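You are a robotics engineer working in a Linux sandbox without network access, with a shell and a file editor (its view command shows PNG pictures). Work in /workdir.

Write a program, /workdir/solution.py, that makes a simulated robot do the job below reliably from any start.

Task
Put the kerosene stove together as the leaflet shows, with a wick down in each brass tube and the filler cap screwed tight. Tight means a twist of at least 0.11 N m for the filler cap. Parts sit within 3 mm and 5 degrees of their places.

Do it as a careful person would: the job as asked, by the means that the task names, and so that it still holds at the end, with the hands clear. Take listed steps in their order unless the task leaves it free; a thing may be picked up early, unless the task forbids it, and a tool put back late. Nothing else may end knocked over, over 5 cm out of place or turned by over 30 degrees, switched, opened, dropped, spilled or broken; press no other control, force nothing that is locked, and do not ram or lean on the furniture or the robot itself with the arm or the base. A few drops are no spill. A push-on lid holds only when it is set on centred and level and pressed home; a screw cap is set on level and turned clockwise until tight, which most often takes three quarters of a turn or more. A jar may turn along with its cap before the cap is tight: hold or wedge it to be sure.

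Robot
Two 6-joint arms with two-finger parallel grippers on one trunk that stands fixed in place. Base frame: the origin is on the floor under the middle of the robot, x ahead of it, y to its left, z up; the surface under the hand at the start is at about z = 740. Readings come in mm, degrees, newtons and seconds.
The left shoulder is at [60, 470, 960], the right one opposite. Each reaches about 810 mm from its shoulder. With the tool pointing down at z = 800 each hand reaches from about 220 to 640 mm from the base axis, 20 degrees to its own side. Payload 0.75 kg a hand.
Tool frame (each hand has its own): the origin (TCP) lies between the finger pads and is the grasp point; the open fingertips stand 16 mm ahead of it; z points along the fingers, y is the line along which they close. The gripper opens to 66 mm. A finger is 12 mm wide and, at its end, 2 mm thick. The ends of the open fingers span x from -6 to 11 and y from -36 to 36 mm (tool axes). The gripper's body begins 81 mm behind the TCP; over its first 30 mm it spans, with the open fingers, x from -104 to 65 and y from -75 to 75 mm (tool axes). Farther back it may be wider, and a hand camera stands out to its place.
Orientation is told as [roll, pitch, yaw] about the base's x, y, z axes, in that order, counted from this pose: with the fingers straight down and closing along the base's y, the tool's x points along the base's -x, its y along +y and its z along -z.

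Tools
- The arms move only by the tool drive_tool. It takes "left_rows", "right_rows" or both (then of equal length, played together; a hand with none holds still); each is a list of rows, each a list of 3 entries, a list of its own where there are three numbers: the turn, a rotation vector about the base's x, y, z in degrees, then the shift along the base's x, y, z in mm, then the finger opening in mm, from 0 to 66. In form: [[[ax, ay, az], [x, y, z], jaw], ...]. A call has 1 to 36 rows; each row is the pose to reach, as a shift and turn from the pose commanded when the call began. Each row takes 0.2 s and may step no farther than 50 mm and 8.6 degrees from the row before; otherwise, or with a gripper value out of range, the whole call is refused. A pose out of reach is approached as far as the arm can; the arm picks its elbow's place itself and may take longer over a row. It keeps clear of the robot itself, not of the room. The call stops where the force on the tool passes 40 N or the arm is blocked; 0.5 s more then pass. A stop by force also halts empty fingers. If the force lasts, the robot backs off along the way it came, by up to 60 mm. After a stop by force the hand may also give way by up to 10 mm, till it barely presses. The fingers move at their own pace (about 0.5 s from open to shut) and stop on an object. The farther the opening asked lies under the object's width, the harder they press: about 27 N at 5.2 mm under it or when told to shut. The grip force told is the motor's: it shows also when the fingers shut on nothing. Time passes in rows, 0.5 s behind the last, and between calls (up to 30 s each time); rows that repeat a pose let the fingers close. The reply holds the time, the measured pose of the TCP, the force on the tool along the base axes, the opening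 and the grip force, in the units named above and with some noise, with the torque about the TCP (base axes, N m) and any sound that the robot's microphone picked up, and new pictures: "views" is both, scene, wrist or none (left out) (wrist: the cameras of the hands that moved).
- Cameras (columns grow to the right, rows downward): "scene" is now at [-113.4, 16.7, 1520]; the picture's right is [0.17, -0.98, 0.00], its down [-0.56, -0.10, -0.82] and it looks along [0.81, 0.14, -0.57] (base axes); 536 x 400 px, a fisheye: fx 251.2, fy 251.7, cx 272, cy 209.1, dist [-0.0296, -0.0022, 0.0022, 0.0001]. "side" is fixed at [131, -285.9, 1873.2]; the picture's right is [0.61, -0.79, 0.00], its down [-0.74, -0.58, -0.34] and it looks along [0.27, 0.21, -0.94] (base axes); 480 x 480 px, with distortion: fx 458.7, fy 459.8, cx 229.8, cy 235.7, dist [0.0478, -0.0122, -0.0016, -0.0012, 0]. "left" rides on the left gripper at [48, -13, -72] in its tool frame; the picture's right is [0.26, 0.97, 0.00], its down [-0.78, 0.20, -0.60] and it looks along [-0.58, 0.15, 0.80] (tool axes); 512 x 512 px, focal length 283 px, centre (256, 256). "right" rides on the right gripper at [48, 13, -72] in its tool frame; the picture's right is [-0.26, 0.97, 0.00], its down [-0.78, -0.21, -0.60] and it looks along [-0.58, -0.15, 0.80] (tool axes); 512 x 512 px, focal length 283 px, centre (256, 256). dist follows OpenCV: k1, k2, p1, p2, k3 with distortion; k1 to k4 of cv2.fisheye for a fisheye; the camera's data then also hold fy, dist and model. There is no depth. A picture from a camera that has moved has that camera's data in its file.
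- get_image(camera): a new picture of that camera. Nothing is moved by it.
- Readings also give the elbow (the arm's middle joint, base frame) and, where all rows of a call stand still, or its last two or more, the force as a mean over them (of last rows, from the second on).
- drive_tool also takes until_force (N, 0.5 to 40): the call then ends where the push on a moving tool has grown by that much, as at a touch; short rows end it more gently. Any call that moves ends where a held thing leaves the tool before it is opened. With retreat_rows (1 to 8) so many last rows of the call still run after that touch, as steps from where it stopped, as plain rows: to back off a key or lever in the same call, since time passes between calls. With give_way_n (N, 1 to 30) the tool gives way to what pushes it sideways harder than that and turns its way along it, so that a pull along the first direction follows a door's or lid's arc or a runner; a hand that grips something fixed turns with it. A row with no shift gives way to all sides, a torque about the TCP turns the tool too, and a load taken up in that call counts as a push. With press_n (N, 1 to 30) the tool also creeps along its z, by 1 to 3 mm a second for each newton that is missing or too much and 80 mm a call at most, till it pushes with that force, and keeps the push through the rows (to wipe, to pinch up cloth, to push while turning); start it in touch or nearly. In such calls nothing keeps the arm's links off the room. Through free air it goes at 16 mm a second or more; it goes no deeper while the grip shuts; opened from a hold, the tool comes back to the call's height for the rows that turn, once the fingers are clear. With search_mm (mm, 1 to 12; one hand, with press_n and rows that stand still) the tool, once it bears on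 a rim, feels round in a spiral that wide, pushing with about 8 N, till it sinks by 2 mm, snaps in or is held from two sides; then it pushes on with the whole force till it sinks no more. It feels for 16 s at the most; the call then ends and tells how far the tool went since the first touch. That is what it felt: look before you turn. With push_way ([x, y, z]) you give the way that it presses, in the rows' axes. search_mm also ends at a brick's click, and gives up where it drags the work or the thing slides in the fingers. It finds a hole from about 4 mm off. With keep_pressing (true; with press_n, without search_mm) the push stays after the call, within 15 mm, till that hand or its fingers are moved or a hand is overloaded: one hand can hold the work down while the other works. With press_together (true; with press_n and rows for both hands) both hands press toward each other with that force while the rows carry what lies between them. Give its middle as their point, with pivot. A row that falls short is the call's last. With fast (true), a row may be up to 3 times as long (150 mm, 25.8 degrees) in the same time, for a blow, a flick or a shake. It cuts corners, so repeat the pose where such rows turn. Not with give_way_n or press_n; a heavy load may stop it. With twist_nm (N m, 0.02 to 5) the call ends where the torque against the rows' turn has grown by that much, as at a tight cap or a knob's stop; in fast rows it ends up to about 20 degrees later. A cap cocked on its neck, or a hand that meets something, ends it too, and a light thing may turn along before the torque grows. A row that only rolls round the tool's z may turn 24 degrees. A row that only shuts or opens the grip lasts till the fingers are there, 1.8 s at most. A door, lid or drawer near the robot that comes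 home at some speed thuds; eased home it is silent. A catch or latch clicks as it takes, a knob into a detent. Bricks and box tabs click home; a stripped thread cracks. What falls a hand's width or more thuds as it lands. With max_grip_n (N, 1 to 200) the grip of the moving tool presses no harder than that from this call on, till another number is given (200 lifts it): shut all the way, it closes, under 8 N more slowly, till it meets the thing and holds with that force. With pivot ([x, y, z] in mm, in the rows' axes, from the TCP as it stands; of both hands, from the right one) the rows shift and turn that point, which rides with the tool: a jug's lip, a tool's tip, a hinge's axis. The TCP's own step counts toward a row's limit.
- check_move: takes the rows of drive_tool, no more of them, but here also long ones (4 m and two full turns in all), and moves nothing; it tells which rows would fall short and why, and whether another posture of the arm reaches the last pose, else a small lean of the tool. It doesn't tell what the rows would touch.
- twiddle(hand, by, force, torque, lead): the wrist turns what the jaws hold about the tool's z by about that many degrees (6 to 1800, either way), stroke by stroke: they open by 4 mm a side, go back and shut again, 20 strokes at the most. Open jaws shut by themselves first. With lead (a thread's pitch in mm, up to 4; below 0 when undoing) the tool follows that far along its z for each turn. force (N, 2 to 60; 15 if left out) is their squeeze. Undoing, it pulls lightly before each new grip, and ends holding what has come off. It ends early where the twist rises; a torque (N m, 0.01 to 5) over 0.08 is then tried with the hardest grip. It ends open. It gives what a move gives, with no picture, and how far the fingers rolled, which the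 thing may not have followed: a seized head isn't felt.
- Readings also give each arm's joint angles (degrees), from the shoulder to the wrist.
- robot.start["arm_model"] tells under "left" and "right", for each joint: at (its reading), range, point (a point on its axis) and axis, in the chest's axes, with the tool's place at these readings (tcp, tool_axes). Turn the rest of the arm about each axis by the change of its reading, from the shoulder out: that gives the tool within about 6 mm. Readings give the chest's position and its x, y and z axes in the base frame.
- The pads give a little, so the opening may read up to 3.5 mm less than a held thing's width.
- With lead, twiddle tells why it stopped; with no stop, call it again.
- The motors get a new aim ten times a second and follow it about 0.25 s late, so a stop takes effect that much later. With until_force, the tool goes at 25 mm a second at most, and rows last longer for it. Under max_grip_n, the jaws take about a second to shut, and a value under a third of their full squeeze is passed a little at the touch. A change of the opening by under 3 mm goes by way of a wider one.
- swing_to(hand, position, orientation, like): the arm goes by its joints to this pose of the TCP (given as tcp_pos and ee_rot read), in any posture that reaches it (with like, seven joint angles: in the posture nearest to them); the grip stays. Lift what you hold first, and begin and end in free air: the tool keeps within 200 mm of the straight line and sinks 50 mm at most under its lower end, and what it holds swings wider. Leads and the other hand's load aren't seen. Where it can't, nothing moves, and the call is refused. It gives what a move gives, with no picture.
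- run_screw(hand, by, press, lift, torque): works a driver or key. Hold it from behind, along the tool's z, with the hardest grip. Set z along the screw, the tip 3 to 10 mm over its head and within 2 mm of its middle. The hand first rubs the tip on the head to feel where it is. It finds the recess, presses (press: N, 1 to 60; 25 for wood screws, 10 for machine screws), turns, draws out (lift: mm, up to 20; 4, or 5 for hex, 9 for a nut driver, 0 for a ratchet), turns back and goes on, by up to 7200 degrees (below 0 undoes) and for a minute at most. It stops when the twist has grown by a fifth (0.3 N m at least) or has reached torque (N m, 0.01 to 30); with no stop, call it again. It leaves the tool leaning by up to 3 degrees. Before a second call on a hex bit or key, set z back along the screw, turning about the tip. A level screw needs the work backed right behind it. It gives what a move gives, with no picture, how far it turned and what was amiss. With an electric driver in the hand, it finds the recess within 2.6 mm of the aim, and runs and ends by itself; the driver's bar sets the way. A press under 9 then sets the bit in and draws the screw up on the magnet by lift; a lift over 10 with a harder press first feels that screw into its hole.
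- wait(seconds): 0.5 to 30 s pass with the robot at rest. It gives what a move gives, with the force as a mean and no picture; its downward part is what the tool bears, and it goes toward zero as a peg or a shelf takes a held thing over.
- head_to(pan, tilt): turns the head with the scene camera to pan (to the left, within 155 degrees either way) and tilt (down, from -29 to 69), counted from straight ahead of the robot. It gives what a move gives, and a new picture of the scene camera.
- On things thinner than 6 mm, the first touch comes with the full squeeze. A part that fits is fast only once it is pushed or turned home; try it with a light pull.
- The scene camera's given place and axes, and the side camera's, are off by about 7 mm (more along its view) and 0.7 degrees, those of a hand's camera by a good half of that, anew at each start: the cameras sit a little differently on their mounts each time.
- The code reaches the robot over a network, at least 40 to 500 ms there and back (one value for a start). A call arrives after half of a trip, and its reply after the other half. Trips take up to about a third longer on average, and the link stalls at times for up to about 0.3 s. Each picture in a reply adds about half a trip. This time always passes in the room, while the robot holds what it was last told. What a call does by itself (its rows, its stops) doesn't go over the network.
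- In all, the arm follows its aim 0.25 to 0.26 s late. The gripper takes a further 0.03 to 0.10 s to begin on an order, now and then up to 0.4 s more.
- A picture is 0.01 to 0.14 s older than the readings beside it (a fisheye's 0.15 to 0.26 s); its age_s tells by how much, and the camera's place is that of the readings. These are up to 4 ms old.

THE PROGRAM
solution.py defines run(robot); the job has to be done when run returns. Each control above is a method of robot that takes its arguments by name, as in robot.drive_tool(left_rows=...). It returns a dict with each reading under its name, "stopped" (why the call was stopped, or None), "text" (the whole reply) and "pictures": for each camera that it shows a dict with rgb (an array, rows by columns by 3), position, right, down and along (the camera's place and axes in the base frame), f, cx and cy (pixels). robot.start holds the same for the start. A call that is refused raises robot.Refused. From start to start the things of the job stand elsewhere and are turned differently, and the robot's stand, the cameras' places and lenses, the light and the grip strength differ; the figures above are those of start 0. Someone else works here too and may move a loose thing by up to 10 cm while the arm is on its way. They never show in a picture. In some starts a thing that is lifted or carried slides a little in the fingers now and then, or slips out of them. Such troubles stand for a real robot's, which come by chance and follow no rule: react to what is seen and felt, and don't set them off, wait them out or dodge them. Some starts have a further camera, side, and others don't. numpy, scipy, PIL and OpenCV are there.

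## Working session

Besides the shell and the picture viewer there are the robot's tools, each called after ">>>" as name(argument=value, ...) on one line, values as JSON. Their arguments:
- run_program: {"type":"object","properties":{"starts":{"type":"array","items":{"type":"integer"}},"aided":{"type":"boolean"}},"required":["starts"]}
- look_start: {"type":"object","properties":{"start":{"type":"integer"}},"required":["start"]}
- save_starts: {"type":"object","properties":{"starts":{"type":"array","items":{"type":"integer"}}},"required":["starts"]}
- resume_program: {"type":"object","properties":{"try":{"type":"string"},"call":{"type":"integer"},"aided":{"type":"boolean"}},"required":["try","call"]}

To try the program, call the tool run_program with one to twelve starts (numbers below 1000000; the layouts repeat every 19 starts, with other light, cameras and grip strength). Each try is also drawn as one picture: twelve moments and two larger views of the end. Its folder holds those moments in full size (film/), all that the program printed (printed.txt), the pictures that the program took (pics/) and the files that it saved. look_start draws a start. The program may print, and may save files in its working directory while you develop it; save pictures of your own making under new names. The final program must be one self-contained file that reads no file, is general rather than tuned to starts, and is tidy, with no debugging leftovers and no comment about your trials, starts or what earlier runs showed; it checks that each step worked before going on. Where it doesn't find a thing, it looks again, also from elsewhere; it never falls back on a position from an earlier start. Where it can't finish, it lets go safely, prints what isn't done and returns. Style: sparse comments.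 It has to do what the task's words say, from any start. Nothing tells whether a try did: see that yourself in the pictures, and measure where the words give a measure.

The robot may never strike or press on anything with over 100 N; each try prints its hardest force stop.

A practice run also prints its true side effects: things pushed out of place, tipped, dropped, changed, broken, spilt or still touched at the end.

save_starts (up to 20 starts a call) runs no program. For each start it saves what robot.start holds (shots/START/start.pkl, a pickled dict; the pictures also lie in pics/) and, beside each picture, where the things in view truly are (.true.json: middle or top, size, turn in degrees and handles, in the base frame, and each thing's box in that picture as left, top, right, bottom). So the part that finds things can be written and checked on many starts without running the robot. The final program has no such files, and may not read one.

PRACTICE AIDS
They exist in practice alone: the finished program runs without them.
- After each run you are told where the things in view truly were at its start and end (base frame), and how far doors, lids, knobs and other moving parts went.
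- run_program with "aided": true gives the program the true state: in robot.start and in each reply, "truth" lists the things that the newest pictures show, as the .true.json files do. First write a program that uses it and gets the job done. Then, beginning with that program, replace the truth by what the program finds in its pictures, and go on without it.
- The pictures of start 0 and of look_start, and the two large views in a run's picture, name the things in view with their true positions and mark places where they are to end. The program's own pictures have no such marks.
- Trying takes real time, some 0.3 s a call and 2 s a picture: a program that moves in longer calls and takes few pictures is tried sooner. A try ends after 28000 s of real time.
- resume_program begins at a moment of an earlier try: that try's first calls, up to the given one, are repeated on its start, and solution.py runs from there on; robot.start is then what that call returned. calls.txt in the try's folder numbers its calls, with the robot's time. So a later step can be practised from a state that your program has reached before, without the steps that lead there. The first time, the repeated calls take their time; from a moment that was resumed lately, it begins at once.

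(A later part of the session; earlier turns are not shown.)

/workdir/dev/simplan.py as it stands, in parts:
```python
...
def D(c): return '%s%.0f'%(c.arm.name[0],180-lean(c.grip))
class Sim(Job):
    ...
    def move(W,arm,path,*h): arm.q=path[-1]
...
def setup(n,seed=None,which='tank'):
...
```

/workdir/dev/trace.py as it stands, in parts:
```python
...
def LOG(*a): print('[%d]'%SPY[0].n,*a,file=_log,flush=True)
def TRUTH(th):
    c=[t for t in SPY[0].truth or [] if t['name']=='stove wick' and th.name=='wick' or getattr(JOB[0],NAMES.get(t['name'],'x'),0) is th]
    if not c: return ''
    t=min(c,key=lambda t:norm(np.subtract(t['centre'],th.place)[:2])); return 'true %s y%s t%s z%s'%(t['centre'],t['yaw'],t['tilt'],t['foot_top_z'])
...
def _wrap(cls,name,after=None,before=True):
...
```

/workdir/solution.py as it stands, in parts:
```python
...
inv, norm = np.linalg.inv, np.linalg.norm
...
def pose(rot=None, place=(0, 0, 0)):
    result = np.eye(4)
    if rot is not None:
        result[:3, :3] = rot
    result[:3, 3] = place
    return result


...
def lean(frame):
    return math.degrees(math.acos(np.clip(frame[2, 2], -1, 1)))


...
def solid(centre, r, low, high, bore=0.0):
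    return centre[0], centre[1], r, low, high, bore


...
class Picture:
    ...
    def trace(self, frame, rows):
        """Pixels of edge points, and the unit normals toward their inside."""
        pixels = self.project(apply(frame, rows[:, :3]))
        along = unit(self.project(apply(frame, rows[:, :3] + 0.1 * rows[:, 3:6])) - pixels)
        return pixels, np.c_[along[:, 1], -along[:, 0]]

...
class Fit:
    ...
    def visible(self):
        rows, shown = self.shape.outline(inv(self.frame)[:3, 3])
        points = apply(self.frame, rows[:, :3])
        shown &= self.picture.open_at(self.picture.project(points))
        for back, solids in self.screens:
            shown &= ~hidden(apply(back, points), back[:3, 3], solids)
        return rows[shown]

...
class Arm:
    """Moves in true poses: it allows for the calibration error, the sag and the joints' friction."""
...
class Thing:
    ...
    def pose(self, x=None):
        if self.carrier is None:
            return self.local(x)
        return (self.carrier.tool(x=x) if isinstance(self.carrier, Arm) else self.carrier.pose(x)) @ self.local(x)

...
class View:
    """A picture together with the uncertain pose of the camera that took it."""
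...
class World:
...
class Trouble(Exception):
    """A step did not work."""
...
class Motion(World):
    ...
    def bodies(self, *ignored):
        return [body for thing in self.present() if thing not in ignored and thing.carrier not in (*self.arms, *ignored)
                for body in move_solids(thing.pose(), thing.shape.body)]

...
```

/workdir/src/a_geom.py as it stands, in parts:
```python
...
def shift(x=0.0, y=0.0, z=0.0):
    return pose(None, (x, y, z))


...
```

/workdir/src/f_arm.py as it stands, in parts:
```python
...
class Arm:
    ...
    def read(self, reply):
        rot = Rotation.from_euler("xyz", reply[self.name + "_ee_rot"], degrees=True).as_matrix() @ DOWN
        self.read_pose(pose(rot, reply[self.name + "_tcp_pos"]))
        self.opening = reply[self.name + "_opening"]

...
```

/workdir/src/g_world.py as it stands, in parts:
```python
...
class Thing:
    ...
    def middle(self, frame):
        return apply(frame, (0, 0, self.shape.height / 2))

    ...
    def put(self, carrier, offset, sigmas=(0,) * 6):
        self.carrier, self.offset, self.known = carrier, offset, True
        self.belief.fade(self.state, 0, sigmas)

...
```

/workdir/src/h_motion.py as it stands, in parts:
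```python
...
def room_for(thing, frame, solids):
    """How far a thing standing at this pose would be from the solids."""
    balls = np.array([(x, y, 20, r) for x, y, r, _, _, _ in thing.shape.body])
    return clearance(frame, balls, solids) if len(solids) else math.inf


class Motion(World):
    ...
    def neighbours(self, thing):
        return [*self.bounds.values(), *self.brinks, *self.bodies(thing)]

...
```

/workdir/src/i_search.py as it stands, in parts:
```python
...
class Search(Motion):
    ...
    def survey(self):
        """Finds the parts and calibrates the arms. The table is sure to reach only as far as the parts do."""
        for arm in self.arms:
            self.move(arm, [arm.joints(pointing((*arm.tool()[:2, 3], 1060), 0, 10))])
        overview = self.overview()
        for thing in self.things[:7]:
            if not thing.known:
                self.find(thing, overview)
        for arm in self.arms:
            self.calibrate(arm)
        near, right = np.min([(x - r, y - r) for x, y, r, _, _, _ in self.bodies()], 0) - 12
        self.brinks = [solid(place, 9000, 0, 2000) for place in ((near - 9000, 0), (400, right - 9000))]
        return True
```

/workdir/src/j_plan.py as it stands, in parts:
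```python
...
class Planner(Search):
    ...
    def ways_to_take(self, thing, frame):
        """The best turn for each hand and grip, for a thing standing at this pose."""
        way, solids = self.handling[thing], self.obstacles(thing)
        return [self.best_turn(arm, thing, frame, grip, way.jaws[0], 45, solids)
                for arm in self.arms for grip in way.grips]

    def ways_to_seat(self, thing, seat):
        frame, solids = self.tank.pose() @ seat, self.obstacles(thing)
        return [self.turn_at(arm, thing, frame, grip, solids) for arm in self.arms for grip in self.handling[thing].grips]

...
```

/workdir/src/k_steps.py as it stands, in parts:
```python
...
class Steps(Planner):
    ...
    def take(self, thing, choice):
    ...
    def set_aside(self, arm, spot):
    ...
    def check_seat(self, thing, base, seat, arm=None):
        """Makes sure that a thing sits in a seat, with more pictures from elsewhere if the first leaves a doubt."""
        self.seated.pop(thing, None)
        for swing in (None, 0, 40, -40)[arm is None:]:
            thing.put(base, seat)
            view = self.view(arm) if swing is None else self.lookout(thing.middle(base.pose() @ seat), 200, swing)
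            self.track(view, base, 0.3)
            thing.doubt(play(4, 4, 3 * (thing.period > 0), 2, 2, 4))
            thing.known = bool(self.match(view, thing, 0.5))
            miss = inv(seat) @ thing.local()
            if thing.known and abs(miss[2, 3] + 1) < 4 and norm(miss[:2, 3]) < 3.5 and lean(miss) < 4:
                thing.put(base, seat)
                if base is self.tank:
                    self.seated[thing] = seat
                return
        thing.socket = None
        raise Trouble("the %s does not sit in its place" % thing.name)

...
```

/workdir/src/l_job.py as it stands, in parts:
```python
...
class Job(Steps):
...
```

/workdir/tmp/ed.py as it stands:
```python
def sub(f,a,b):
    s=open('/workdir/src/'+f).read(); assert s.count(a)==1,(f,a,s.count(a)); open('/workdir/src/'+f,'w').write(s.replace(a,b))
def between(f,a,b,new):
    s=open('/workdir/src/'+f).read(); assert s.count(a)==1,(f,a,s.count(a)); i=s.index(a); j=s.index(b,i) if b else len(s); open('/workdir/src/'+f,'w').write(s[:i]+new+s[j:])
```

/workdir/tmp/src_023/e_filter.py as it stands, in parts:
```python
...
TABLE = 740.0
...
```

```bash
cd /workdir; cat src/l_job*; cat dev/trace.py dev/simplan.py dev/mk.py dev/lib.py dev/lg.sh dev/vv.py
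```

```text
# ---------------------------------------------------------------- the job

class Job(Steps):
    def __init__(self, robot):
        super().__init__(robot)
        self.tight = False

    def advance(self, things):
        """One move toward having these things on the tank; true when they all are."""
        waiting = [thing for thing in things if thing not in self.seated]
        if not waiting:
            return True
        taken = [self.seated[thing] for thing in things if thing in self.seated]
        seats = [seat for seat in self.handling[waiting[0]].seats if not any(seat is other for other in taken)]
        holder = next((arm for arm in self.arms if arm.held), None)
        if holder:
            self.unload(holder, seats)
            return False
        for thing in waiting:
            if thing.lying:
                self.set_right(thing, seats)
                return False
        thing, seat, takes, puts = self.pair([thing for thing in waiting if thing.handled] or waiting, seats)
        direct, taker = self.both(takes, puts), cheapest(takes).arm
        if direct.arm:
            self.take(thing, direct)
            self.unload(direct.arm, [seat])
        elif not taker:
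            raise Trouble("the %s is out of reach" % thing.name)
        elif not cheapest(puts).arm:
            if not self.tow(seat, [taker]) and not self.tow(seat, self.arms):
                raise Trouble("the place of the %s is out of reach" % thing.name)
        elif thing not in self.wicks or not self.tow(seat, [taker]):
            choice, spot = self.stopover(thing, lambda _, there: self.both(takes, there), puts)
            self.take(thing, choice)
            self.unload(choice.arm, [], spot)
        return False

    def set_right(self, thing, seats):
        choice, end = self.way_to_right(thing, seats)
        if not choice.arm:
            raise Trouble("the fallen %s is out of reach" % thing.name)
        thing.put(None, thing.local() @ end)
        thing.doubt(thing.leeway(0.5, 2, 2, 0.3))
        self.take(thing, choice)
        self.unload(choice.arm, seats if thing in self.wicks else [])

    def unload(self, arm, seats, spot=None):
        """Puts the held thing into the best of the seats, or else on the table: on its side if it is held from below."""
        thing, grip, solids = arm.held, inv(arm.held.local()), self.obstacles()
        rest = np.eye(4) if grip[2, 2] < 0 else thing.shape.rests()[1] @ spin(-bearing(grip[:3, 2]))

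        def on_table(frame, _=None):
            return self.best_turn(arm, thing, frame, rest @ grip, self.handling[thing].jaws[2], 45, solids, POSSIBLE)

        choice, seat = min(((self.turn_at(arm, thing, self.tank.pose() @ seat, grip, solids, POSSIBLE), seat)
                            for seat in seats), key=lambda option: option[0].cost, default=(NO_CHOICE, None))
        if choice.arm:
            return self.set_in(arm, seat, choice.angle)
        if spot is None or not on_table(spot).arm:
            _, spot = self.stopover(thing, on_table, None)
        self.set_aside(arm, spot @ spin(on_table(spot).angle) @ rest)

    def tighten(self):
        if self.advance([self.cap]) and not self.tight:
            choice, length = self.strokes()
            if length >= 40 or not self.tow(shift(*NECK), self.arms):
                if not choice.arm:
                    raise Trouble("the filler cap is out of reach")
                self.screw(choice, length)
                self.tight = True
        return self.tight

    def recover(self):
        """Lifts the hands straight up and finds again what has moved."""
        for arm in self.arms:
            if arm.held and not self.holds(arm, arm.held):
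                arm.held.known, arm.held = False, None
            if not arm.held and arm.jaw == 0:
                arm.set_jaw(min(arm.opening + 12, 66))
            if arm.tool()[2, 3] < OVER_TANK + 60:
                arm.follow(arm.straight(raised(arm.tool(), OVER_TANK + 80)), 15)
        for thing in self.things:
            if not thing.known and thing.socket:
                self.check_seat(thing, *thing.socket)
            if not thing.known:
                self.find(thing)

    def persist(self, step):
        """Repeats a step until it reports that it is done, and recovers from troubles on the way."""
        troubles, shaken = collections.Counter(), False
        for _ in range(60):
            try:
                if shaken:
                    self.recover()
                shaken = False
                if step():
                    return self.misses.clear()
            except (Trouble, self.robot.Refused) as trouble:
                print("Trouble:", trouble)
                shaken = True
                troubles[len(self.seated)] += 5 if isinstance(trouble, Lost) else 1
                if troubles[len(self.seated)] > 9:
                    break
        raise Trouble("no way to go on")

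    def withdraw(self):
        """Puts down what is still held and takes the hands away."""
        for arm in sorted(self.arms, key=lambda arm: not arm.held):
            with contextlib.suppress(Trouble, self.robot.Refused):
                if arm.held:
                    self.unload(arm, [])
            with contextlib.suppress(Trouble, self.robot.Refused):
                if arm.jaw == 0:
                    self.let_go(arm, min(arm.opening + 12, 66))
                self.park(arm)

    def work(self):
        steps = [("find the parts", self.survey), ("screw the filler cap tight", self.tighten)]
        steps += [("put in the " + name, functools.partial(self.advance, things)) for name, things in (
            ("wicks", self.wicks), ("narrow sleeve", [self.narrow]), ("wide sleeve", [self.wide]),
            ("heat shield", [self.shield]), ("pan support", [self.support]))]
        try:
            while steps:
                self.persist(steps[0][1])
                steps.pop(0)
        except Trouble:
            pass
        self.withdraw()
        print("Not done: " + "; ".join(name for name, _ in steps) if steps else "The stove is put together.")


def run(robot):
    Job(robot).work()
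import time, traceback
np.set_printoptions(precision=1,suppress=True,linewidth=170)
NAMES={'stove tank':'tank','wick block':'block','filler cap':'cap','narrow pierced sleeve':'narrow','wide pierced sleeve':'wide','heat shield':'shield','pan support':'support'}
class Spy:
    def __init__(s,r): s.r=r; s.start=r.start; s.Refused=r.Refused; s.n=0; s.truth=r.start.get('truth'); s.last=r.start; s.seen={}
    def __getattr__(s,k):
        def f(**a):
            s.n+=1; o=getattr(s.r,k)(**a); s.last=o
            if o.get('truth') and o.get('pictures'):
                s.truth=o['truth']
                for t in s.truth:
                    if t['name']=='stove wick':
                        if t['tilt']>20 and norm(np.subtract(t['centre'],s.seen.get('w',0)))>3: s.seen['w']=t['centre']; LOG('  TRUTH wick',t['centre'],t['yaw'],t['tilt'])
                    elif t['name'] in NAMES:
                        c=np.array(t['centre']); old=s.seen.get(t['name'],(c,t['yaw'])); s.seen[t['name']]=(c,t['yaw'])
                        held=any(a.held is getattr(JOB[0],NAMES[t['name']]) for a in JOB[0].arms)
                        if norm(c-old[0])>12 and not held: LOG('  TRUTH moved',t['name'],old[0],c,old[1],t['yaw'],t['tilt'])
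            if k!='get_image':
                if o.get('stopped'): LOG('  stopped:',o['stopped'][:150])
                for l in o['text'].split('\n'):
                    if any(w in l.lower() for w in('sound','reach','short','click','thud','crack','heard')): LOG('  text:',l[:200])
            return o
        return f
_log=open('log.txt','w'); SPY=[None]; JOB=[None]
def LOG(*a): print('[%d]'%SPY[0].n,*a,file=_log,flush=True)
def TRUTH(th):
    c=[t for t in SPY[0].truth or [] if t['name']=='stove wick' and th.name=='wick' or getattr(JOB[0],NAMES.get(t['name'],'x'),0) is th]
    if not c: return ''
    t=min(c,key=lambda t:norm(np.subtract(t['centre'],th.place)[:2])); return 'true %s y%s t%s z%s'%(t['centre'],t['yaw'],t['tilt'],t['foot_top_z'])
_match=World.accept
def match(self,v,thing,f,*a,**k):
    r=_match(self,v,thing,f,*a,**k)
    LOG('  see %s %s %.2f/%.0f n%d'%(thing.name,'ok' if r else 'NO',f.score,f.surprise(),f.count),to_vector(inv(f.prior)@f.frame))
    if getattr(v,'im',None) is None: v.n=SPY[0].n; v.im=(255*(np.clip(np.exp(v.picture.log)-10,0,255)[:,:,::-1]/255)**.75).astype(np.uint8); v.im=cv2.resize(v.im,None,fx=1.5,fy=1.5,interpolation=cv2.INTER_CUBIC)
    rows=f.visible()
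    if len(rows):
        for u in f.picture.trace(f.frame,rows)[0]: cv2.circle(v.im,tuple(int(x) for x in((u+.5)*1.5-.5)*16),12,(0,255,0) if r else(0,0,255),-1,cv2.LINE_AA,4)
    cv2.putText(v.im,str(v.n),(5,20),0,.7,(0,255,255),2); cv2.imwrite('v%04d.jpg'%v.n,v.im,[1,80])
    return r
World.accept=match
def ST(a): return 'op %.1f grip %.0f F%s T%s'%(a.opening,a.grip,a.force,(100*a.torque).round())
def _d(x):
    if isinstance(x,(Thing,Arm)): return x.name
    if isinstance(x,Choice): return '<%.2f %s t%.0f a%d>'%(x.cost,x.arm.name,180-lean(x.grip),x.angle) if x.arm else '<none>'
    if isinstance(x,np.ndarray): return str(x[:3,3] if x.shape==(4,4) else x) if x.size<17 else '..'
    if isinstance(x,(list,tuple)): return '['+' '.join(_d(y) for y in x)+']' if len(x)<4 else '[..]'
    return '%.1f'%x if isinstance(x,float) else str(x) if isinstance(x,(int,bool,str,type(None))) else '.'
def _wrap(cls,name,after=None,before=True):
    g=getattr(cls,name)
    def f(self,*a,**k):
        if before: LOG(name.upper(),*[_d(x) for x in a])
        try: r=g(self,*a,**k)
        except Trouble as e:
            if not hasattr(e,'told'): e.told=1; LOG('TROUBLE in',name,e)
            raise
        if after: LOG('  =',name,after(self,r,*a))
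        return r
    setattr(cls,name,f)
for _n in('take','set_in','set_aside','tow','screw','recover','find','calibrate','survey'): _wrap(Job,_n)
_wrap(Job,'recognize',lambda W,r,v,th,f:'%s %s y%.0f %s'%(r,th.place,bearing(th.pose()[:3,0]),TRUTH(th)),False)
_wrap(Job,'calibrate_mount',lambda W,r,v:'%s %s'%(r,W.belief.x[v[0].arm.mount]),False)
_wrap(Job,'gauge',lambda W,r,a,*_:'op %.1f F%s pad %s tilt %.1f lean %.1f %s %s'%(a.opening,a.force,apply(inv(a.held.local()),PAD),180-lean(inv(a.held.local())),lean(a.held.pose()),a.held.place,TRUTH(a.held)),False)
_wrap(Job,'watch',lambda W,r,a,g:'%s t%.0f y%.0f'%(W.other(a).tool()[:3,3]-g[:3,3],180-lean(W.other(a).tool()),bearing(-W.other(a).tool()[:3,0])-bearing(-g[:3,0])),False)
_wrap(Job,'check_seat',lambda W,r,th,*_:TRUTH(th),False)
_sj=Arm.set_jaw
def set_jaw(a,o,**k): _sj(a,o,**k); LOG('  jaw',o,ST(a))
Arm.set_jaw=set_jaw
def run(robot):
    robot=SPY[0]=Spy(robot); W=JOB[0]=Job(robot); t=time.process_time()
    try: W.work()
    except Exception: LOG(traceback.format_exc()); print(traceback.format_exc()[-600:])
    LOG('END cpu %.0f turned %.0f'%(time.process_time()-t,W.turned),robot.last.get('clock'))
import pickle
_snaps=open('snaps.pkl','wb'); _view=World.view
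def view(W,arm):
    v=_view(W,arm); o=W.arms+W.things
    pickle.dump(dict(n=SPY[0].n,arm=arm.name,x=W.belief.x.copy(),cov=W.belief.cov.astype(np.float64),truth=SPY[0].truth,arms=[(a.q,a.opening,o.index(a.held) if a.held else None) for a in W.arms],
        seated=[(o.index(t),[k for k,q in enumerate(W.handling[t].seats) if q is m][0]) for t,m in W.seated.items() if t is not W.cap],bands=[(a.band,a.band_cov,a.aim,a.jaw,a.shoulder) for a in W.arms],bounds=(W.bounds,W.edge,W.turned,W.tight),
        things=[(o.index(t.carrier) if t.carrier else None,t.offset,t.known) for t in W.things]),_snaps); _snaps.flush(); return v
World.view=view
exec(open('/workdir/dev/lib.py').read())
sys.path.insert(0,'/workdir/dev'); import lay
def D(c): return '%s%.0f'%(c.arm.name[0],180-lean(c.grip))
class Sim(Job):
    o=''
    def take(W,th,c): W.o+=D(c); th.put(c.arm,inv(spin(c.angle)@c.grip),[0]*6); c.arm.held=th
    def set_in(W,arm,seat,angle):
        th=arm.held; way=W.handling[th]; g=lambda h:shift(z=h)@W.tank.pose()@seat@spin(angle)@inv(th.local()); o=W.other(arm)
        o.q=o.joints(pointing((330,-o.side*520,1080),0,10)); arm.q=arm.joints(g(way.rise)); W.watch(arm,g(way.fall)); T=o.tool(); e=(T@o.camera())[:3,3]-(g(way.fall)@th.local())[:3,3]
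        W.o+='[%.0f %.1f t%.0f] '%(norm(e),abs(unit(e[:2])@g(0)[:2,1]),180-lean(T)); W.park(o); W.park(arm); th.put(W.tank,seat,[0]*6); arm.held=None; W.seated[th]=seat
    def set_aside(W,arm,spot): W.o+='S>'; arm.held.stand(spot,1); arm.held=None
    def screw(W,c,l): W.o+='(%s/%d) '%(D(c),l)
    def tow(W,seat,arms):
        p=W.haul(seat,arms)
        if p:
            F=W.tank.pose()
            for _ in range(10): F=towed(F,p[1],p[2]/10)
            W.tank.stand(F,1); W.o+='TOW%.0f '%norm(p[2])
        return bool(p)
    def move(W,arm,path,*h): arm.q=path[-1]
    def survey(W): return True
    def recover(W): pass
    def withdraw(W): pass
    def persist(W,step): W.o+='| '; Job.persist(W,step)
def setup(n,seed=None,which='tank'):
    W=Sim(FakeRobot(n)); W.robot.Refused=KeyError; tr={NAMES[k]:truepose(t) for k,t in lay.truth(n).items() if k in NAMES}
    for k,T in tr.items(): getattr(W,k).stand(T,1)
    W.fence()
    if seed is not None:
        rng=np.random.default_rng(seed); th=getattr(W,which); T=th.pose()
        for _ in range(200):
            F=shift(*polar(rng.uniform(50,100),rng.uniform(0,360)))@T@spin(rng.uniform(-20,20))
            if room_for(th,F,W.bodies(th)+list(W.bounds.values()))>8 and F[0,3]>240: th.stand(F,1); break
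    return W
if __name__=='__main__':
    import io,contextlib
    for n in range(int(sys.argv[1]),19,2):
        for which in (sys.argv[2:] or [None]):
            t=time.time(); W=setup(n,n*100+len(which) if which else None,which); p=getattr(W,which or 'tank').place
            with contextlib.redirect_stdout(io.StringIO()) as b: W.work()
            print('%2d'%n,which or '','(%.0f,%.0f)'%tuple(p[:2]),W.o,round(time.time()-t),'' if 'together' in b.getvalue() else b.getvalue().split('\n')[0],flush=True)
# python3 dev/mk.py [extra files...]: solution.py = src/* + extras (dev wrappers)
import sys,glob
s=''.join(open(f).read() for f in sorted(glob.glob('/workdir/src/[a-z]_*.py')))
for f in sys.argv[1:]: s+='\n\n'+open(f).read()
open('/workdir/solution.py','w').write(s.rstrip()+'\n')
import sys,os,glob,json,pickle,time
os.environ.setdefault('OMP_NUM_THREADS','1'); os.environ.setdefault('OPENBLAS_NUM_THREADS','1')
for _f in sorted(glob.glob('/workdir/src/[a-z]_*.py')): exec(compile(open(_f).read(),_f,'exec'))
np.set_printoptions(precision=2,suppress=True,linewidth=170)
def loadraw(path):
    d=json.load(open(path[:-4]+'.json')); d['rgb']=cv2.imread(path)[:,:,::-1].copy(); return d
def canvas(pic,s=2,g=.75):
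    im=np.clip(np.exp(pic.log)-10,0,255)[:,:,::-1]
    return cv2.resize((255*(im/255)**g).astype(np.uint8),None,fx=s,fy=s,interpolation=cv2.INTER_CUBIC)
def drawfit(im,f,s=2,col=(0,0,255),r=14):
    rows=f.visible()
    if not len(rows): return im
    u,n=f.picture.trace(f.frame,rows)
    for a,b,k in zip(u,n,rows[:,10]):
        p=tuple(int(x) for x in ((a+.5)*s-.5)*16); cv2.circle(im,p,r,col,-1,cv2.LINE_AA,4)
    return im
def grid(ims,cols,out='/workdir/tmp/m.png'):
    H=max(i.shape[0] for i in ims);W=max(i.shape[1] for i in ims)
    ims=[cv2.copyMakeBorder(i,0,H-i.shape[0],0,W-i.shape[1],0) for i in ims]
    while len(ims)%cols: ims.append(np.zeros_like(ims[0]))
    cv2.imwrite(out,np.vstack([np.hstack(ims[r:r+cols]) for r in range(0,len(ims),cols)]))
NAMES={'stove tank':'tank','wick block':'block','filler cap':'cap','narrow pierced sleeve':'narrow','wide pierced sleeve':'wide','heat shield':'shield','pan support':'support'}
def truepose(t):
    k=NAMES[t['name']]; c=np.array(t['centre'],float); T=shift(c[0],c[1],740)
    if k=='tank': return T@spin(t['yaw']-90)
    if k=='support': return T@spin(t['yaw']-90)@shift(12.5*SUPS,0,0)
    return T@spin(t['yaw'])
SUPS=1
class FakeRobot:
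    def __init__(s,n): s.start=pickle.load(open(f'/workdir/shots/{n%38}/start.pkl','rb'))
import re
def picfiles(run):
    run='/workdir/runs/'+run
    pics=sorted(f for f in glob.glob(run+'/pics/*.png') if not f.split('/')[-1].startswith('000'))
    num=[int(l.split()[0]) for l in open(run+'/calls.txt') if 'get_image' in l or 'head_to' in l]
    return dict(zip(num,pics))
def snaps(run):
    out={}
    with open('/workdir/runs/'+run+'/snaps.pkl','rb') as f:
        while True:
            try: d=pickle.load(f); out[d['n']]=d
            except Exception: return out
def restore(run,d,W=None):
    W=W or Job(FakeRobot(int(run.split('start')[1])%19)); o=W.arms+W.things
    k=len(d['x']); W.belief.x[:k]=d['x']; W.belief.cov[:k,:k]=d['cov']
    for a,(q,op,h) in zip(W.arms,d['arms']): a.q,a.opening,a.held=q,op,None if h is None else o[h]
    for t,(c,off,kn) in zip(W.things,d['things']): t.carrier,t.offset,t.known=None if c is None else o[c],off,kn
    W.robot.get_image=lambda camera:dict(pictures={camera:loadraw(picfiles(run)[d['n']])})
    return W,W.view(W.arms[d['arm']=='left'])
#!/bin/bash
# dev/lg.sh run from to
awk -v a=$2 -v b=$3 '{n=substr($1,2)+0; if(n>=a&&n<=b)print}' /workdir/runs/$1/log.txt | sed 's/  */ /g; s/\[ /[/g; s/-0\. /0 /g; s/ 0\. / 0 /g; s/-0\.\]/0]/g'
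# python3 dev/vv.py run cols n n n ...  (overlay pictures; 'r12' = raw picture of call 12)
import sys,cv2,numpy as np,glob
run=sys.argv[1]; cols=int(sys.argv[2]); ims=[]
for n in sys.argv[3:]:
    crop=None
    if ':' in n: n,c=n.split(':'); crop=[int(x) for x in c.split(',')]
    im=cv2.imread(f'/workdir/runs/{run}/v{int(n):04d}.jpg')
    if crop: x,y,w=crop; im=im[y:y+w,x:x+w]
    s=min(1500//cols,640); ims.append(cv2.resize(im,(s,s),interpolation=cv2.INTER_AREA if im.shape[0]>s else cv2.INTER_CUBIC))
while len(ims)%cols: ims.append(0*ims[0])
cv2.imwrite('/workdir/tmp/m.png',np.vstack([np.hstack(ims[r:r+cols]) for r in range(0,len(ims),cols)]))
```

```bash
cd /workdir; python3 - <<'E'
exec(open('/workdir/tmp/ed.py').read())
import inspect
print(open('/workdir/tmp/ed.py').read())
E
cat dev/lay.py | head -30; ls dev; ls runs | tail -30
```

```text
def sub(f,a,b):
    s=open('/workdir/src/'+f).read(); assert s.count(a)==1,(f,a,s.count(a)); open('/workdir/src/'+f,'w').write(s.replace(a,b))
def between(f,a,b,new):
    s=open('/workdir/src/'+f).read(); assert s.count(a)==1,(f,a,s.count(a)); i=s.index(a); j=s.index(b,i) if b else len(s); open('/workdir/src/'+f,'w').write(s[:i]+new+s[j:])

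import json,glob,numpy as np
N={'stove tank':'tank','wick block':'block','filler cap':'cap','narrow pierced sleeve':'narrow','wide pierced sleeve':'wide','heat shield':'shield','pan support':'support'}
def truth(s):
    d={}
    for f in glob.glob(f'/workdir/shots/{s}/pics/*.true.json'):
        j=json.load(open(f)); j=j if isinstance(j,list) else j.get('things',j)
        for t in j: d[t['name']]=t
    return d
if __name__=='__main__':
  for s in [i+k for i in range(19) for k in(0,19)]:
    d=truth(s); o=f'{s:2d} '
    for k,v in N.items():
        if k in d:
            c=d[k]['centre']; o+=f"{v[:3]}({c[0]:.0f},{c[1]:.0f}"+(f",{d[k]['yaw']:.0f}" if v in('tank','block') else '')+') '
    if 'stove tank' in d:
        c=d['stove tank']['centre']; o+=f"z{c[2]} dR {np.hypot(c[0]-60,c[1]+470):.0f} dL {np.hypot(c[0]-60,c[1]-470):.0f}"
    print(o)
  print(truth(0).keys())
ba0.py
ba1.py
ba2.py
ba3.py
ba4.py
ba5.py
ba6.py
ba7.py
collect.py
explore_base.py
fing.py
fing2.py
fing3.py
fr.py
hough.py
hyst.py
kin.py
kin0.py
lay.py
lg.sh
lib.py
mk.py
mont.py
p1.py
p2.py
p3.py
p4.py
p5.py
p6.py
simplan.py
trace.py
util.py
vv.py
019_start9
020_start11
021_start12
021_start26
021_start3
021_start9
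022_start0
022_start1
022_start10
022_start12
022_start2
022_start26
022_start3
022_start4
022_start5
022_start6
022_start8
022_start9
023_start12
023_start26
023_start3
023_start30
023_start31
023_start32
023_start33
023_start34
023_start35
023_start36
023_start37
023_start9
```

```bash
cd /workdir; python3 - <<'E'
exec(open('/workdir/tmp/ed.py').read())
sub('k_steps.py',"""                if base is self.tank:
                    self.seated[thing] = seat
""","""                if base is self.tank:
                    self.seated[thing] = seat
                    self.misses.clear()
""")
sub('l_job.py',"""                if step():
                    return self.misses.clear()
""","""                if step():
                    return
""")
sub('l_job.py',"if not any(seat is other for other in taken)]","if all(norm(seat - other) > 1 for other in taken)]")
between('i_search.py',"        near, right = np.min(","        return True\n\n","""        self.mark_brinks()
""") if 0 else None
s=open('dev/trace.py').read()
s=s.replace("def ST(a): return 'op %.1f grip %.0f F%s T%s'%(a.opening,a.grip,a.force,(100*a.torque).round())",
"""def RD(a,k): return np.array(SPY[0].last[a.name+'_'+k])
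def ST(a): return 'op %.1f grip %.0f F%s T%s'%(a.opening,RD(a,'grip_force'),RD(a,'force'),(100*RD(a,'torque')).round())""")
s=s.replace("(a.opening,a.force,apply","(a.opening,RD(a,'force'),apply")
s=s.replace("for _n in('take','set_in','set_aside','tow','screw','recover','find','calibrate','survey'): _wrap(Job,_n)",
"""for _n in('take','set_in','set_aside','tow','screw','recover','find','calibrate','survey','set_right','withdraw'): _wrap(Job,_n)
_wrap(Job,'make_out',lambda W,r,th,p:'%s at %s -> %s lean %.0f axis %s %s'%(r,p,th.middle(th.pose()),lean(th.pose()),th.pose()[:3,2],TRUTH(th)),False)
_wrap(Job,'weigh',lambda W,r,th,tr:' '.join('%.2f/n%d'%(f.score,f.count) for f in r),False)""")
s=s.replace("""    LOG('  see %s""","""    if QUIET[0]: return r
    LOG('  see %s""")
s=s.replace("_match=World.accept\n","_match=World.accept; QUIET=[0]\n")
s=s.replace("_sj=Arm.set_jaw\n","""def _overlay(v,f,col):
    if getattr(v,'im',None) is None: v.im=(255*(np.clip(np.exp(v.picture.log)-10,0,255)[:,:,::-1]/255)**.75).astype(np.uint8); v.im=cv2.resize(v.im,None,fx=1.5,fy=1.5,interpolation=cv2.INTER_CUBIC)
    rows=f.visible()
    if len(rows):
        for u in f.picture.trace(f.frame,rows)[0]: cv2.circle(v.im,tuple(int(x) for x in((u+.5)*1.5-.5)*16),12,col,-1,cv2.LINE_AA,4)
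    cv2.putText(v.im,str(v.n),(5,20),0,.7,(0,255,255),2); cv2.imwrite('v%04d.jpg'%v.n,v.im,[1,80])
_weigh=Job.weigh
def weigh(W,th,trials):
    QUIET[0]=1
    try: fits=_weigh(W,th,trials)
    finally: QUIET[0]=0
    for f in fits:
        for v in trials[0][2]:
            if v.picture is f.picture: _overlay(v,f,(255,255,0))
    return fits
Job.weigh=weigh
_vi=View.__init__
def vinit(v,*a,**k): _vi(v,*a,**k); v.n=SPY[0].n
View.__init__=vinit
_sj=Arm.set_jaw
""")
i=s.index("    if getattr(v,'im',None) is None: v.n="); j=s.index("    return r\nWorld.accept=match")
s=s[:i]+"    _overlay(v,f,(0,255,0) if r else(0,0,255))\n"+s[j:]
s=s.replace("""seated=[(o.index(t),[k for k,q in enumerate(W.handling[t].seats) if q is m][0]) for t,m in W.seated.items() if t is not W.cap]""","""seated=[(o.index(t),m) for t,m in W.seated.items()],brinks=W.brinks,extra=[(t.handled,t.heading) for t in W.things]""")
open('dev/trace.py','w').write(s)
s=open('dev/simplan.py').read()
s=s.replace("    def survey(W): return True\n","""    def survey(W):
        near, right = np.min([(x - r, y - r) for x, y, r, _, _, _ in W.bodies()], 0) - 12
        W.brinks = [solid(place, 9000, 0, 2000) for place in ((near - 9000, 0), (400, right - 9000))]
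        return True
""")
s=s.replace("def take(W,th,c): W.o+=D(c);","def take(W,th,c): W.o+=D(c); th.handled=True;")
s=s.replace("def set_aside(W,arm,spot): W.o+='S>';","def set_aside(W,arm,spot): W.o+='S(%.0f,%.0f)>'%tuple(spot[:2,3]);")
s=s.replace("def move(W,arm,path,*h): arm.q=path[-1]","""def move(W,arm,path,*h):
        if not path: raise Trouble('no way')
        arm.q=path[-1]""")
open('dev/simplan.py','w').write(s)
E
python3 dev/mk.py dev/trace.py; python3 -m pyflakes solution.py 2>/dev/null | head; (timeout 560 python3 dev/simplan.py 0 > tmp/sp0.txt 2>&1 &  timeout 560 python3 dev/simplan.py 1 > tmp/sp1.txt 2>&1; wait); cat tmp/sp0.txt tmp/sp1.txt
```

```text
 0  (490,-139) | | r10[280 1.0 t35] (r20/60) | r35[262 1.0 t35] r35[262 0.9 t35] r25[287 1.0 t35] r25[287 1.0 t35] r35[287 1.0 t35] r15[312 1.0 t35] | r15[302 0.9 t35] | l0S(325,-25)>r0[355 0.8 t35] | l0S(325,-25)>r0[392 0.7 t35] | r0[311 0.9 t35]  78 
 2  (498,-13) | | l20[280 1.0 t35] (l30/60) | l35[262 0.9 t35] l45[262 1.0 t35] l35[262 0.9 t35] l35[287 1.0 t35] l35[262 1.0 t35] l25[287 1.0 t35] | r35[278 0.9 t35] | l35[280 1.0 t35] | l35[318 0.9 t35] | r25[311 0.9 t35]  31 
 4  (524,-48) | | r0S(350,-50)>l30[305 0.9 t35] TOW75 (l20/50) | l35[287 1.0 t35] l35[312 1.0 t35] l15[287 0.9 t35] l25[287 1.0 t35] l25[287 1.0 t35] l15[287 1.0 t35] | r25[278 0.9 t35] | l35[355 1.0 t35] | l35[368 1.0 t35] | r25[336 1.0 t35]  38 
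 6  (516,-168) | | l0S(325,0)>r0[280 0.9 t35] (r20/60) | r35[337 0.9 t35] r15[287 0.9 t35] r25[312 1.0 t35] r15[312 1.0 t35] r25[287 1.0 t35] r25[287 1.0 t35] | r15[302 1.0 t35] | l15S(375,-75)>r0[379 0.6 t35] |  125 Trouble: the heat shield is out of reach
 8  (481,-24) | | r0[280 1.0 t35] (r30/60) | r35[262 0.9 t35] l25[287 0.9 t35] l45[262 0.9 t35] l25[287 1.0 t35] l45[262 0.9 t35] l35[262 0.9 t35] | r25[302 1.0 t35] | l35[355 1.0 t35] | l35[343 1.0 t35] | r25[336 1.0 t35]  32 
10  (525,-80) | | l30[255 0.9 t35] (r30/60) | r35[262 0.9 t35] r35[262 0.9 t35] r25[287 1.0 t35] l45[287 1.0 t35] r35[337 0.8 t35] r45[287 1.0 t35] | r25[302 1.0 t35] | l0S(350,0)>r25[355 1.0 t35] |  164 Trouble: the heat shield is out of reach
12  (507,17) | | l10[280 1.0 t35] (l20/50) | l35[287 1.0 t35] l25[312 1.0 t35] l35[262 0.9 t35] l35[287 1.0 t35] l25[287 1.0 t35] l25[312 1.0 t35] | l35[302 1.0 t35] | l35[305 0.9 t35] | l35[368 1.0 t35] |  41 Trouble: the pan support is out of reach
14  (451,-37) | | r10[280 1.0 t35] (r30/60) | r35[262 0.9 t35] l35[262 1.0 t35] l25[287 0.9 t35] l35[312 1.0 t35] l35[262 0.9 t35] l25[287 1.0 t35] | r15[302 1.0 t35] | l35[355 1.0 t35] | l35[343 1.0 t35] | r12[286 1.0 t35]  36 
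 1  (487,-101) | | l30[305 1.0 t35] (l30/40) | l45[262 1.0 t35] r35[262 0.9 t35] r35[287 1.0 t35] l45[262 1.0 t35] r25[287 1.0 t35] r25[287 1.0 t35] | r15[302 1.0 t35] | l0S(350,0)>r0[305 0.7 t35] | l0S(475,100)>r35[343 1.0 t35] | r0[286 0.7 t35]  68 
 3  (545,-99) | | l0S(325,0)>r0[280 0.9 t35] (r20/60) | r35[262 1.0 t35] r35[262 0.9 t35] r25[312 1.0 t35] r25[287 1.0 t35] r15[312 1.0 t35] r15[287 1.0 t35] | r25[278 1.0 t35] | l0S(375,-50)>r25[280 1.0 t35] | l0S(475,75)>r35[343 1.0 t35] | r25[336 1.0 t35]  64 
 5  (463,-77) | | r20[280 1.0 t35] (r30/60) | r35[262 0.9 t35] r35[262 0.9 t35] r35[287 1.0 t35] l45[287 1.0 t35] l45[262 0.9 t35] l35[262 0.9 t35] | r15[302 1.0 t35] | l0S(325,25)>r0[280 0.8 t35] | l0S(450,125)>r35[343 0.9 t35] | r0[286 0.5 t35]  51 
 7  (542,-93) | | r0[305 1.0 t35] (r20/60) | TOW105 l45[287 1.0 t35] l45[262 1.0 t35] l35[287 1.0 t35] l45[262 1.0 t35] l35[262 0.9 t35] TOW30 l35[262 1.0 t35] | r25[302 1.0 t35] | l35[305 0.9 t35] | l35[294 1.0 t35] | r25[311 0.9 t35]  34 
 9  (501,-93) | | l30[305 1.0 t35] (l30/40) | l45[262 1.0 t35] r35[262 0.9 t35] l45[262 1.0 t35] r35[287 1.0 t35] r45[287 1.0 t35] r45[262 1.0 t35] | r15[302 1.0 t35] | l0S(350,0)>r15[330 0.9 t35] |  123 Trouble: the heat shield is out of reach
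11  (497,29) | | l10[280 1.0 t35] (l30/50) | l25[287 0.9 t35] l15[287 0.9 t35] l35[287 1.0 t35] l35[262 0.9 t35] l25[287 1.0 t35] l15[287 1.0 t35] | l25[302 1.0 t35] | l35[305 0.9 t35] | l35[294 1.0 t35] |  61 Trouble: the pan support is out of reach
13  (567,-18) | | r20[280 1.0 t35] (r30/50) | l45[312 1.0 t35] l45[312 1.0 t35] TOW120 l35[262 1.0 t35] l35[262 1.0 t35] l35[287 1.0 t35] l35[262 0.9 t35] | r35[278 0.9 t35] | l35[305 0.9 t35] | l35[343 1.0 t35] |  64 Trouble: the pan support is out of reach
15  (418,-77) | | r0[280 1.0 t35] (r20/60) | r35[287 1.0 t35] r25[262 0.9 t35] r25[287 1.0 t35] l35[262 0.9 t35] l25[287 1.0 t35] r35[312 1.0 t35] | r0[302 1.0 t35] | l35[330 1.0 t35] | l35[318 0.9 t35] | r0[286 1.0 t35]  42 
17  (497,-62) | | TOW90 r10[305 0.8 t35] TOW75 (r20/60) | l45[262 1.0 t35] l45[287 1.0 t35] r35[287 1.0 t35] r35[287 1.0 t35] r25[287 1.0 t35] l35[262 1.0 t35] | r0[302 0.9 t35] | l35[280 1.0 t35] | l0S(450,100)>r35[294 1.0 t35] | r0[286 1.0 t35]  46 
```

```bash
cd /workdir; python3 dev/lay.py | awk 'NR%2==1' | head -19; cat > tmp/t1.py <<'E'
import sys; sys.argv=['x']
exec(open('/workdir/dev/simplan.py').read().split("if __name__")[0])
for n,name in ((6,'shield'),(9,'shield'),(11,'support'),(12,'support'),(13,'support')):
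    W=setup(n); W.survey()
    print(n,[ (b[0]+9000,b[1]+9000) for b in W.brinks])
    for k in ('cap','narrow','wide','shield'):
        if k==name: break
        th=getattr(W,k); th.put(W.tank,W.handling[th].seats[0])
    for w,s in zip(W.wicks,W.handling[W.wicks[0]].seats): w.put(W.tank,s)
    th=getattr(W,name)
    takes=W.ways_to_take(th,th.pose()); puts=W.ways_to_seat(th,W.handling[th].seats[0])
    print(' takes',np.array([c.cost for c in takes])); print(' puts ',np.array([c.cost for c in puts]))
    others=W.neighbours(th)
    for y in range(350,-360,-50): print('%4d'%y,' '.join('%4.0f'%room_for(th,shift(x,y,TABLE),others) for x in range(300,570,25)))
E
python3 tmp/t1.py
```

```text
 0 tan(490,-139,-84) blo(303,130,-100) cap(338,27) nar(306,-282) wid(571,276) shi(520,105) sup(483,-401) z841.0 dR 543 dL 746
 1 tan(487,-101,-180) blo(348,144,-106) cap(342,40) nar(311,-153) wid(521,338) shi(510,125) sup(487,-346) z841.0 dR 564 dL 713
 2 tan(498,-13,176) blo(327,239,-116) cap(302,366) nar(286,95) wid(378,500) shi(500,252) sup(446,-248) z841.0 dR 633 dL 652
 3 tan(545,-99,-86) blo(359,102,-108) cap(368,235) nar(362,-192) wid(463,316) shi(583,144) sup(523,-413) z841.0 dR 611 dL 748
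 4 tan(524,-48,165) blo(369,180,-95) cap(323,-157) nar(361,-284) wid(554,428) shi(543,221) sup(534,-336) z841.0 dR 627 dL 695
 5 tan(463,-77,-91) blo(324,186,-75) cap(303,83) nar(290,-87) wid(519,331) shi(553,129) sup(487,-348) z841.0 dR 563 dL 679
 6 tan(516,-168,-63) blo(395,60,-92) cap(405,186) nar(333,-386) wid(381,308) shi(539,111) sup(645,-459) z841.0 dR 547 dL 784
 7 tan(542,-93,-84) blo(452,194,-117) cap(368,-210) nar(355,40) wid(635,262) shi(610,125) sup(540,-354) z841.0 dR 612 dL 741
 8 tan(481,-24,-89) blo(337,191,-97) cap(272,-48) nar(286,-147) wid(532,337) shi(560,175) sup(485,-292) z841.0 dR 613 dL 649
 9 tan(501,-93,-178) blo(423,141,-92) cap(449,244) nar(317,1) wid(507,351) shi(576,160) sup(572,-382) z841.0 dR 580 dL 715
10 tan(525,-80,-90) blo(370,142,-89) cap(463,104) nar(323,-315) wid(404,299) shi(610,125) sup(488,-349) z841.0 dR 607 dL 720
11 tan(497,29,-83) blo(307,274,-109) cap(293,57) nar(301,-115) wid(365,474) shi(502,270) sup(398,-280) z841.0 dR 663 dL 621
12 tan(507,17,-87) blo(346,288,-89) cap(274,187) nar(330,-78) wid(522,455) shi(515,254) sup(431,-249) z841.0 dR 661 dL 636
13 tan(567,-18,-93) blo(455,228,-127) cap(369,-19) nar(370,-254) wid(469,380) shi(619,201) sup(610,-278) z841.0 dR 679 dL 704
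14 tan(451,-37,-88) blo(337,174,-63) cap(284,67) nar(283,-12) wid(518,328) shi(499,187) sup(479,-300) z841.0 dR 583 dL 640
15 tan(418,-77,-86) blo(325,139,-117) cap(305,-380) nar(404,-257) wid(448,253) shi(510,125) sup(502,-412) z841.0 dR 532 dL 654
16 tan(478,-130,89) blo(301,73,-91) cap(451,33) nar(310,-130) wid(448,253) shi(658,183) sup(479,-390) z841.0 dR 539 dL 731
17 tan(497,-62,91) blo(330,162,-101) cap(298,-41) nar(303,-228) wid(545,384) shi(529,165) sup(479,-331) z841.0 dR 598 dL 688
18 tan(576,-24,-89) blo(504,195,-94) cap(422,-128) nar(407,57) wid(547,348) shi(634,175) sup(534,-330) z841.0 dR 682 dL 714
6 [(np.float64(293.2999999999993), 9000), (9400, np.float64(-566.0447169620875))]
 takes [ inf  inf  inf  inf  inf  inf  inf  inf 0.07 0.07 0.13 0.13 0.21 0.21 0.31 0.31]
 puts  [0.32 0.32 0.38 0.35 0.48 0.46 0.61 0.6   inf  inf  inf  inf  inf  inf  inf  inf]
 350  -48  -23  -18  -18  -18  -18  -18  -17  -17  -16  -15
 300  -50  -25    0   25   32   32   32   33   33   34   35
 250  -51  -26   -1   24   49   58   65   74   83   84   85
 200  -52  -27   -2    8    6    9   18   31   46   64   84
 150  -53  -28  -29  -41  -44  -38  -24   -6   14   36   59
 100  -54  -35  -59  -67  -67  -67  -52  -27   -2   23   47
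  50  -54  -36  -60  -67  -67  -67  -49  -24    0   25   49
   0  -54  -31  -52  -67  -67  -62  -42  -20   -2   -3    0
 -50  -54  -29  -13  -22  -24  -22  -36  -46  -52  -53  -48
-100  -54  -29   -4  -15  -37  -58  -76  -81  -81  -81  -81
-150  -53  -28   -4  -29  -54  -78  -81  -81  -81  -81  -81
-200  -52  -27   -2  -27  -51  -75  -81  -81  -81  -81  -81
-250  -51  -26   -1   -8  -29  -49  -66  -80  -81  -81  -81
-300  -50  -25    0   22    5  -11  -24  -33  -38  -39  -35
-350  -48  -23    2   27   45   32   22   15   12   -6  -24
9 [(np.float64(277.2999999999993), 9000), (9400, np.float64(-481.13255634358575))]
 takes [ inf  inf  inf  inf  inf  inf  inf  inf 0.08 0.08 0.13 0.13 0.21 0.21 0.3  0.3 ]
 puts  [1.05 1.05 0.55 0.57 0.49 0.47 0.61 0.6   inf  inf  inf  inf  inf  inf  inf  inf]
 350  -32   -7   18   25   25   25   25   26   26   27   28
 300  -34   -9   16   34   27   25   27   34   45   59   75
 250  -35  -10    3  -12  -22  -25  -21  -11    5   23   43
 200  -36  -11  -27  -49  -67  -67  -66  -47  -25   -1   23
 150  -37  -12  -31  -55  -67  -67  -67  -53  -29   -5   20
 100  -38  -13  -34  -58  -67  -67  -67  -52  -28   -3   22
  50  -38  -13  -11  -28  -39  -43  -37  -26  -28  -26  -20
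   0  -38  -13    6  -15  -34  -51  -65  -75  -78  -75  -66
 -50  -38  -13  -14  -38  -61  -81  -81  -81  -81  -81  -81
-100  -38  -13  -20  -45  -70  -81  -81  -81  -81  -81  -81
-150  -37  -12  -10  -33  -55  -76  -81  -81  -81  -81  -81
-200  -36  -11   14   -6  -24  -40  -53  -61  -64  -62  -54
-250  -35  -10   15   30   15    3   -6  -12  -18  -20  -12
-300  -34   -9   16   41   39   17   -4  -27  -47  -52  -58
-350  -32   -7   18   43   22   -2  -26  -50  -63  -63  -63
11 [(np.float64(240.20965982965754), 9000), (9400, np.float64(-383.4980961894544))]
 takes [0.34 0.29 0.29 0.33 0.44 0.49 0.49 0.44 0.45 0.51 0.51 0.46  inf  inf  inf  inf  inf  inf  inf  inf  inf  inf  inf  inf]
 puts  [ inf  inf  inf  inf  inf  inf  inf  inf  inf  inf  inf  inf  inf  inf  inf  inf  inf  inf  inf  inf 0.31 0.99 0.41 0.55]
 350  -72  -74  -64  -47  -27   -5    9   27   49   71   94
 300  -85  -85  -85  -66  -41  -17  -14   11   36   61   86
 250  -85  -85  -73  -48  -27  -17    3   23   29   34   38
 200  -76  -70  -54  -34  -16  -26  -29  -26  -18  -16  -10
 150  -41  -23  -14  -31  -34  -48  -59  -66  -68  -65  -57
 100  -42  -17  -26  -48  -69  -88  -99  -99  -99  -99  -99
  50  -43  -18  -41  -65  -90  -99  -99  -99  -99  -99  -99
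   0  -43  -18  -39  -64  -88  -99  -99  -99  -99  -99  -99
 -50  -43  -18  -22  -44  -64  -82  -97  -99  -99  -99  -94
-100  -42  -17   -8  -30  -31  -41  -52  -58  -60  -57  -50
-150  -41  -16    9    5   -9  -18  -21  -19  -10   -8   -2
-200  -40  -15   10   35   37   31   29   31   36   42   46
-250  -39  -14   11   36   43   43   44   44   44   45   45
-300  -38  -13   -7   -7   -7   -7   -6   -6   -6   -5   -5
-350  -57  -57  -57  -57  -57  -57  -56  -56  -56  -55  -55
12 [(np.float64(247.60000000000036), 9000), (9400, np.float64(-349.28021617775084))]
 takes [0.28 0.34 0.33 0.3  0.38 0.43 0.42 0.39 0.5  0.45 0.46 0.51  inf  inf  inf  inf  inf  inf  inf  inf  inf  inf  inf  inf]
 puts  [ inf  inf  inf  inf  inf  inf  inf  inf  inf  inf  inf  inf  inf  inf  inf  inf  inf  inf  inf  inf 0.54  inf 0.74  inf]
 350  -68  -84  -85  -79  -60  -38  -17   -5   15   38   61
 300  -77  -85  -85  -85  -69  -44  -19  -16    8   32   57
 250  -77  -85  -85  -85  -70  -46  -21  -17    6   31   48
 200  -48  -60  -64  -58  -44  -26  -17  -16  -10   -5   -1
 150  -49  -24  -14  -19  -31  -33  -44  -52  -56  -55  -49
 100  -50  -25  -11  -33  -54  -72  -88  -99  -99  -99  -96
  50  -50  -25  -29  -53  -77  -99  -99  -99  -99  -99  -99
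   0  -50  -25  -31  -56  -81  -99  -99  -99  -99  -99  -99
 -50  -50  -25  -18  -41  -63  -83  -99  -99  -99  -99  -99
-100  -50  -25   -4  -27  -31  -46  -59  -68  -72  -71  -64
-150  -49  -24    1    2  -14  -26  -31  -31  -25  -21  -17
-200  -48  -23    2   27   30   21   17   17   22   29   32
-250  -47  -22    3    9    9    9   10   10   10   11   11
-300  -45  -41  -41  -41  -41  -41  -40  -40  -40  -39  -39
-350  -91  -91  -91  -91  -91  -91  -90  -90  -90  -89  -89
13 [(np.float64(330.2999999999993), 9000), (9400, np.float64(-381.31009691265353))]
 takes [0.36 0.45 0.38 0.36 0.46 0.39 0.48 0.41 0.48 0.41 0.44 0.43  inf  inf  inf  inf  inf  inf  inf  inf  inf  inf  inf  inf]
 puts  [inf inf inf inf inf inf inf inf inf inf inf inf inf inf inf inf inf inf inf inf inf inf inf inf]
 350 -126 -101  -76  -51  -26  -17  -22  -24  -21  -11    3
 300 -128 -103  -78  -53  -38  -57  -70  -74  -67  -51  -31
 250 -129 -104  -79  -54  -67  -79  -85  -85  -85  -71  -46
 200 -131 -106  -81  -61  -85  -85  -85  -85  -68  -52  -32
 150 -132 -107  -82  -57  -57  -67  -67  -58  -42  -31  -28
 100 -132 -107  -82  -57  -32  -18  -31  -39  -53  -64  -70
  50 -133 -108  -83  -58  -33  -32  -54  -75  -94  -99  -99
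   0 -133 -108  -83  -58  -33  -46  -71  -95  -99  -99  -99
 -50 -133 -108  -83  -58  -33  -43  -68  -92  -99  -99  -99
-100 -132 -107  -82  -57  -32  -25  -46  -66  -83  -97  -99
-150 -132 -107  -82  -57  -32  -11  -31  -31  -41  -50  -56
-200 -131 -106  -81  -56  -31   -6    4   -8  -16  -18  -14
-250 -129 -104  -79  -54  -29   -4   21   39   33   32   34
-300 -128 -103  -78  -53  -28   -9   -8   -8   -8   -7   -7
-350 -126 -101  -76  -59  -59  -59  -58  -58  -58  -57  -57
```

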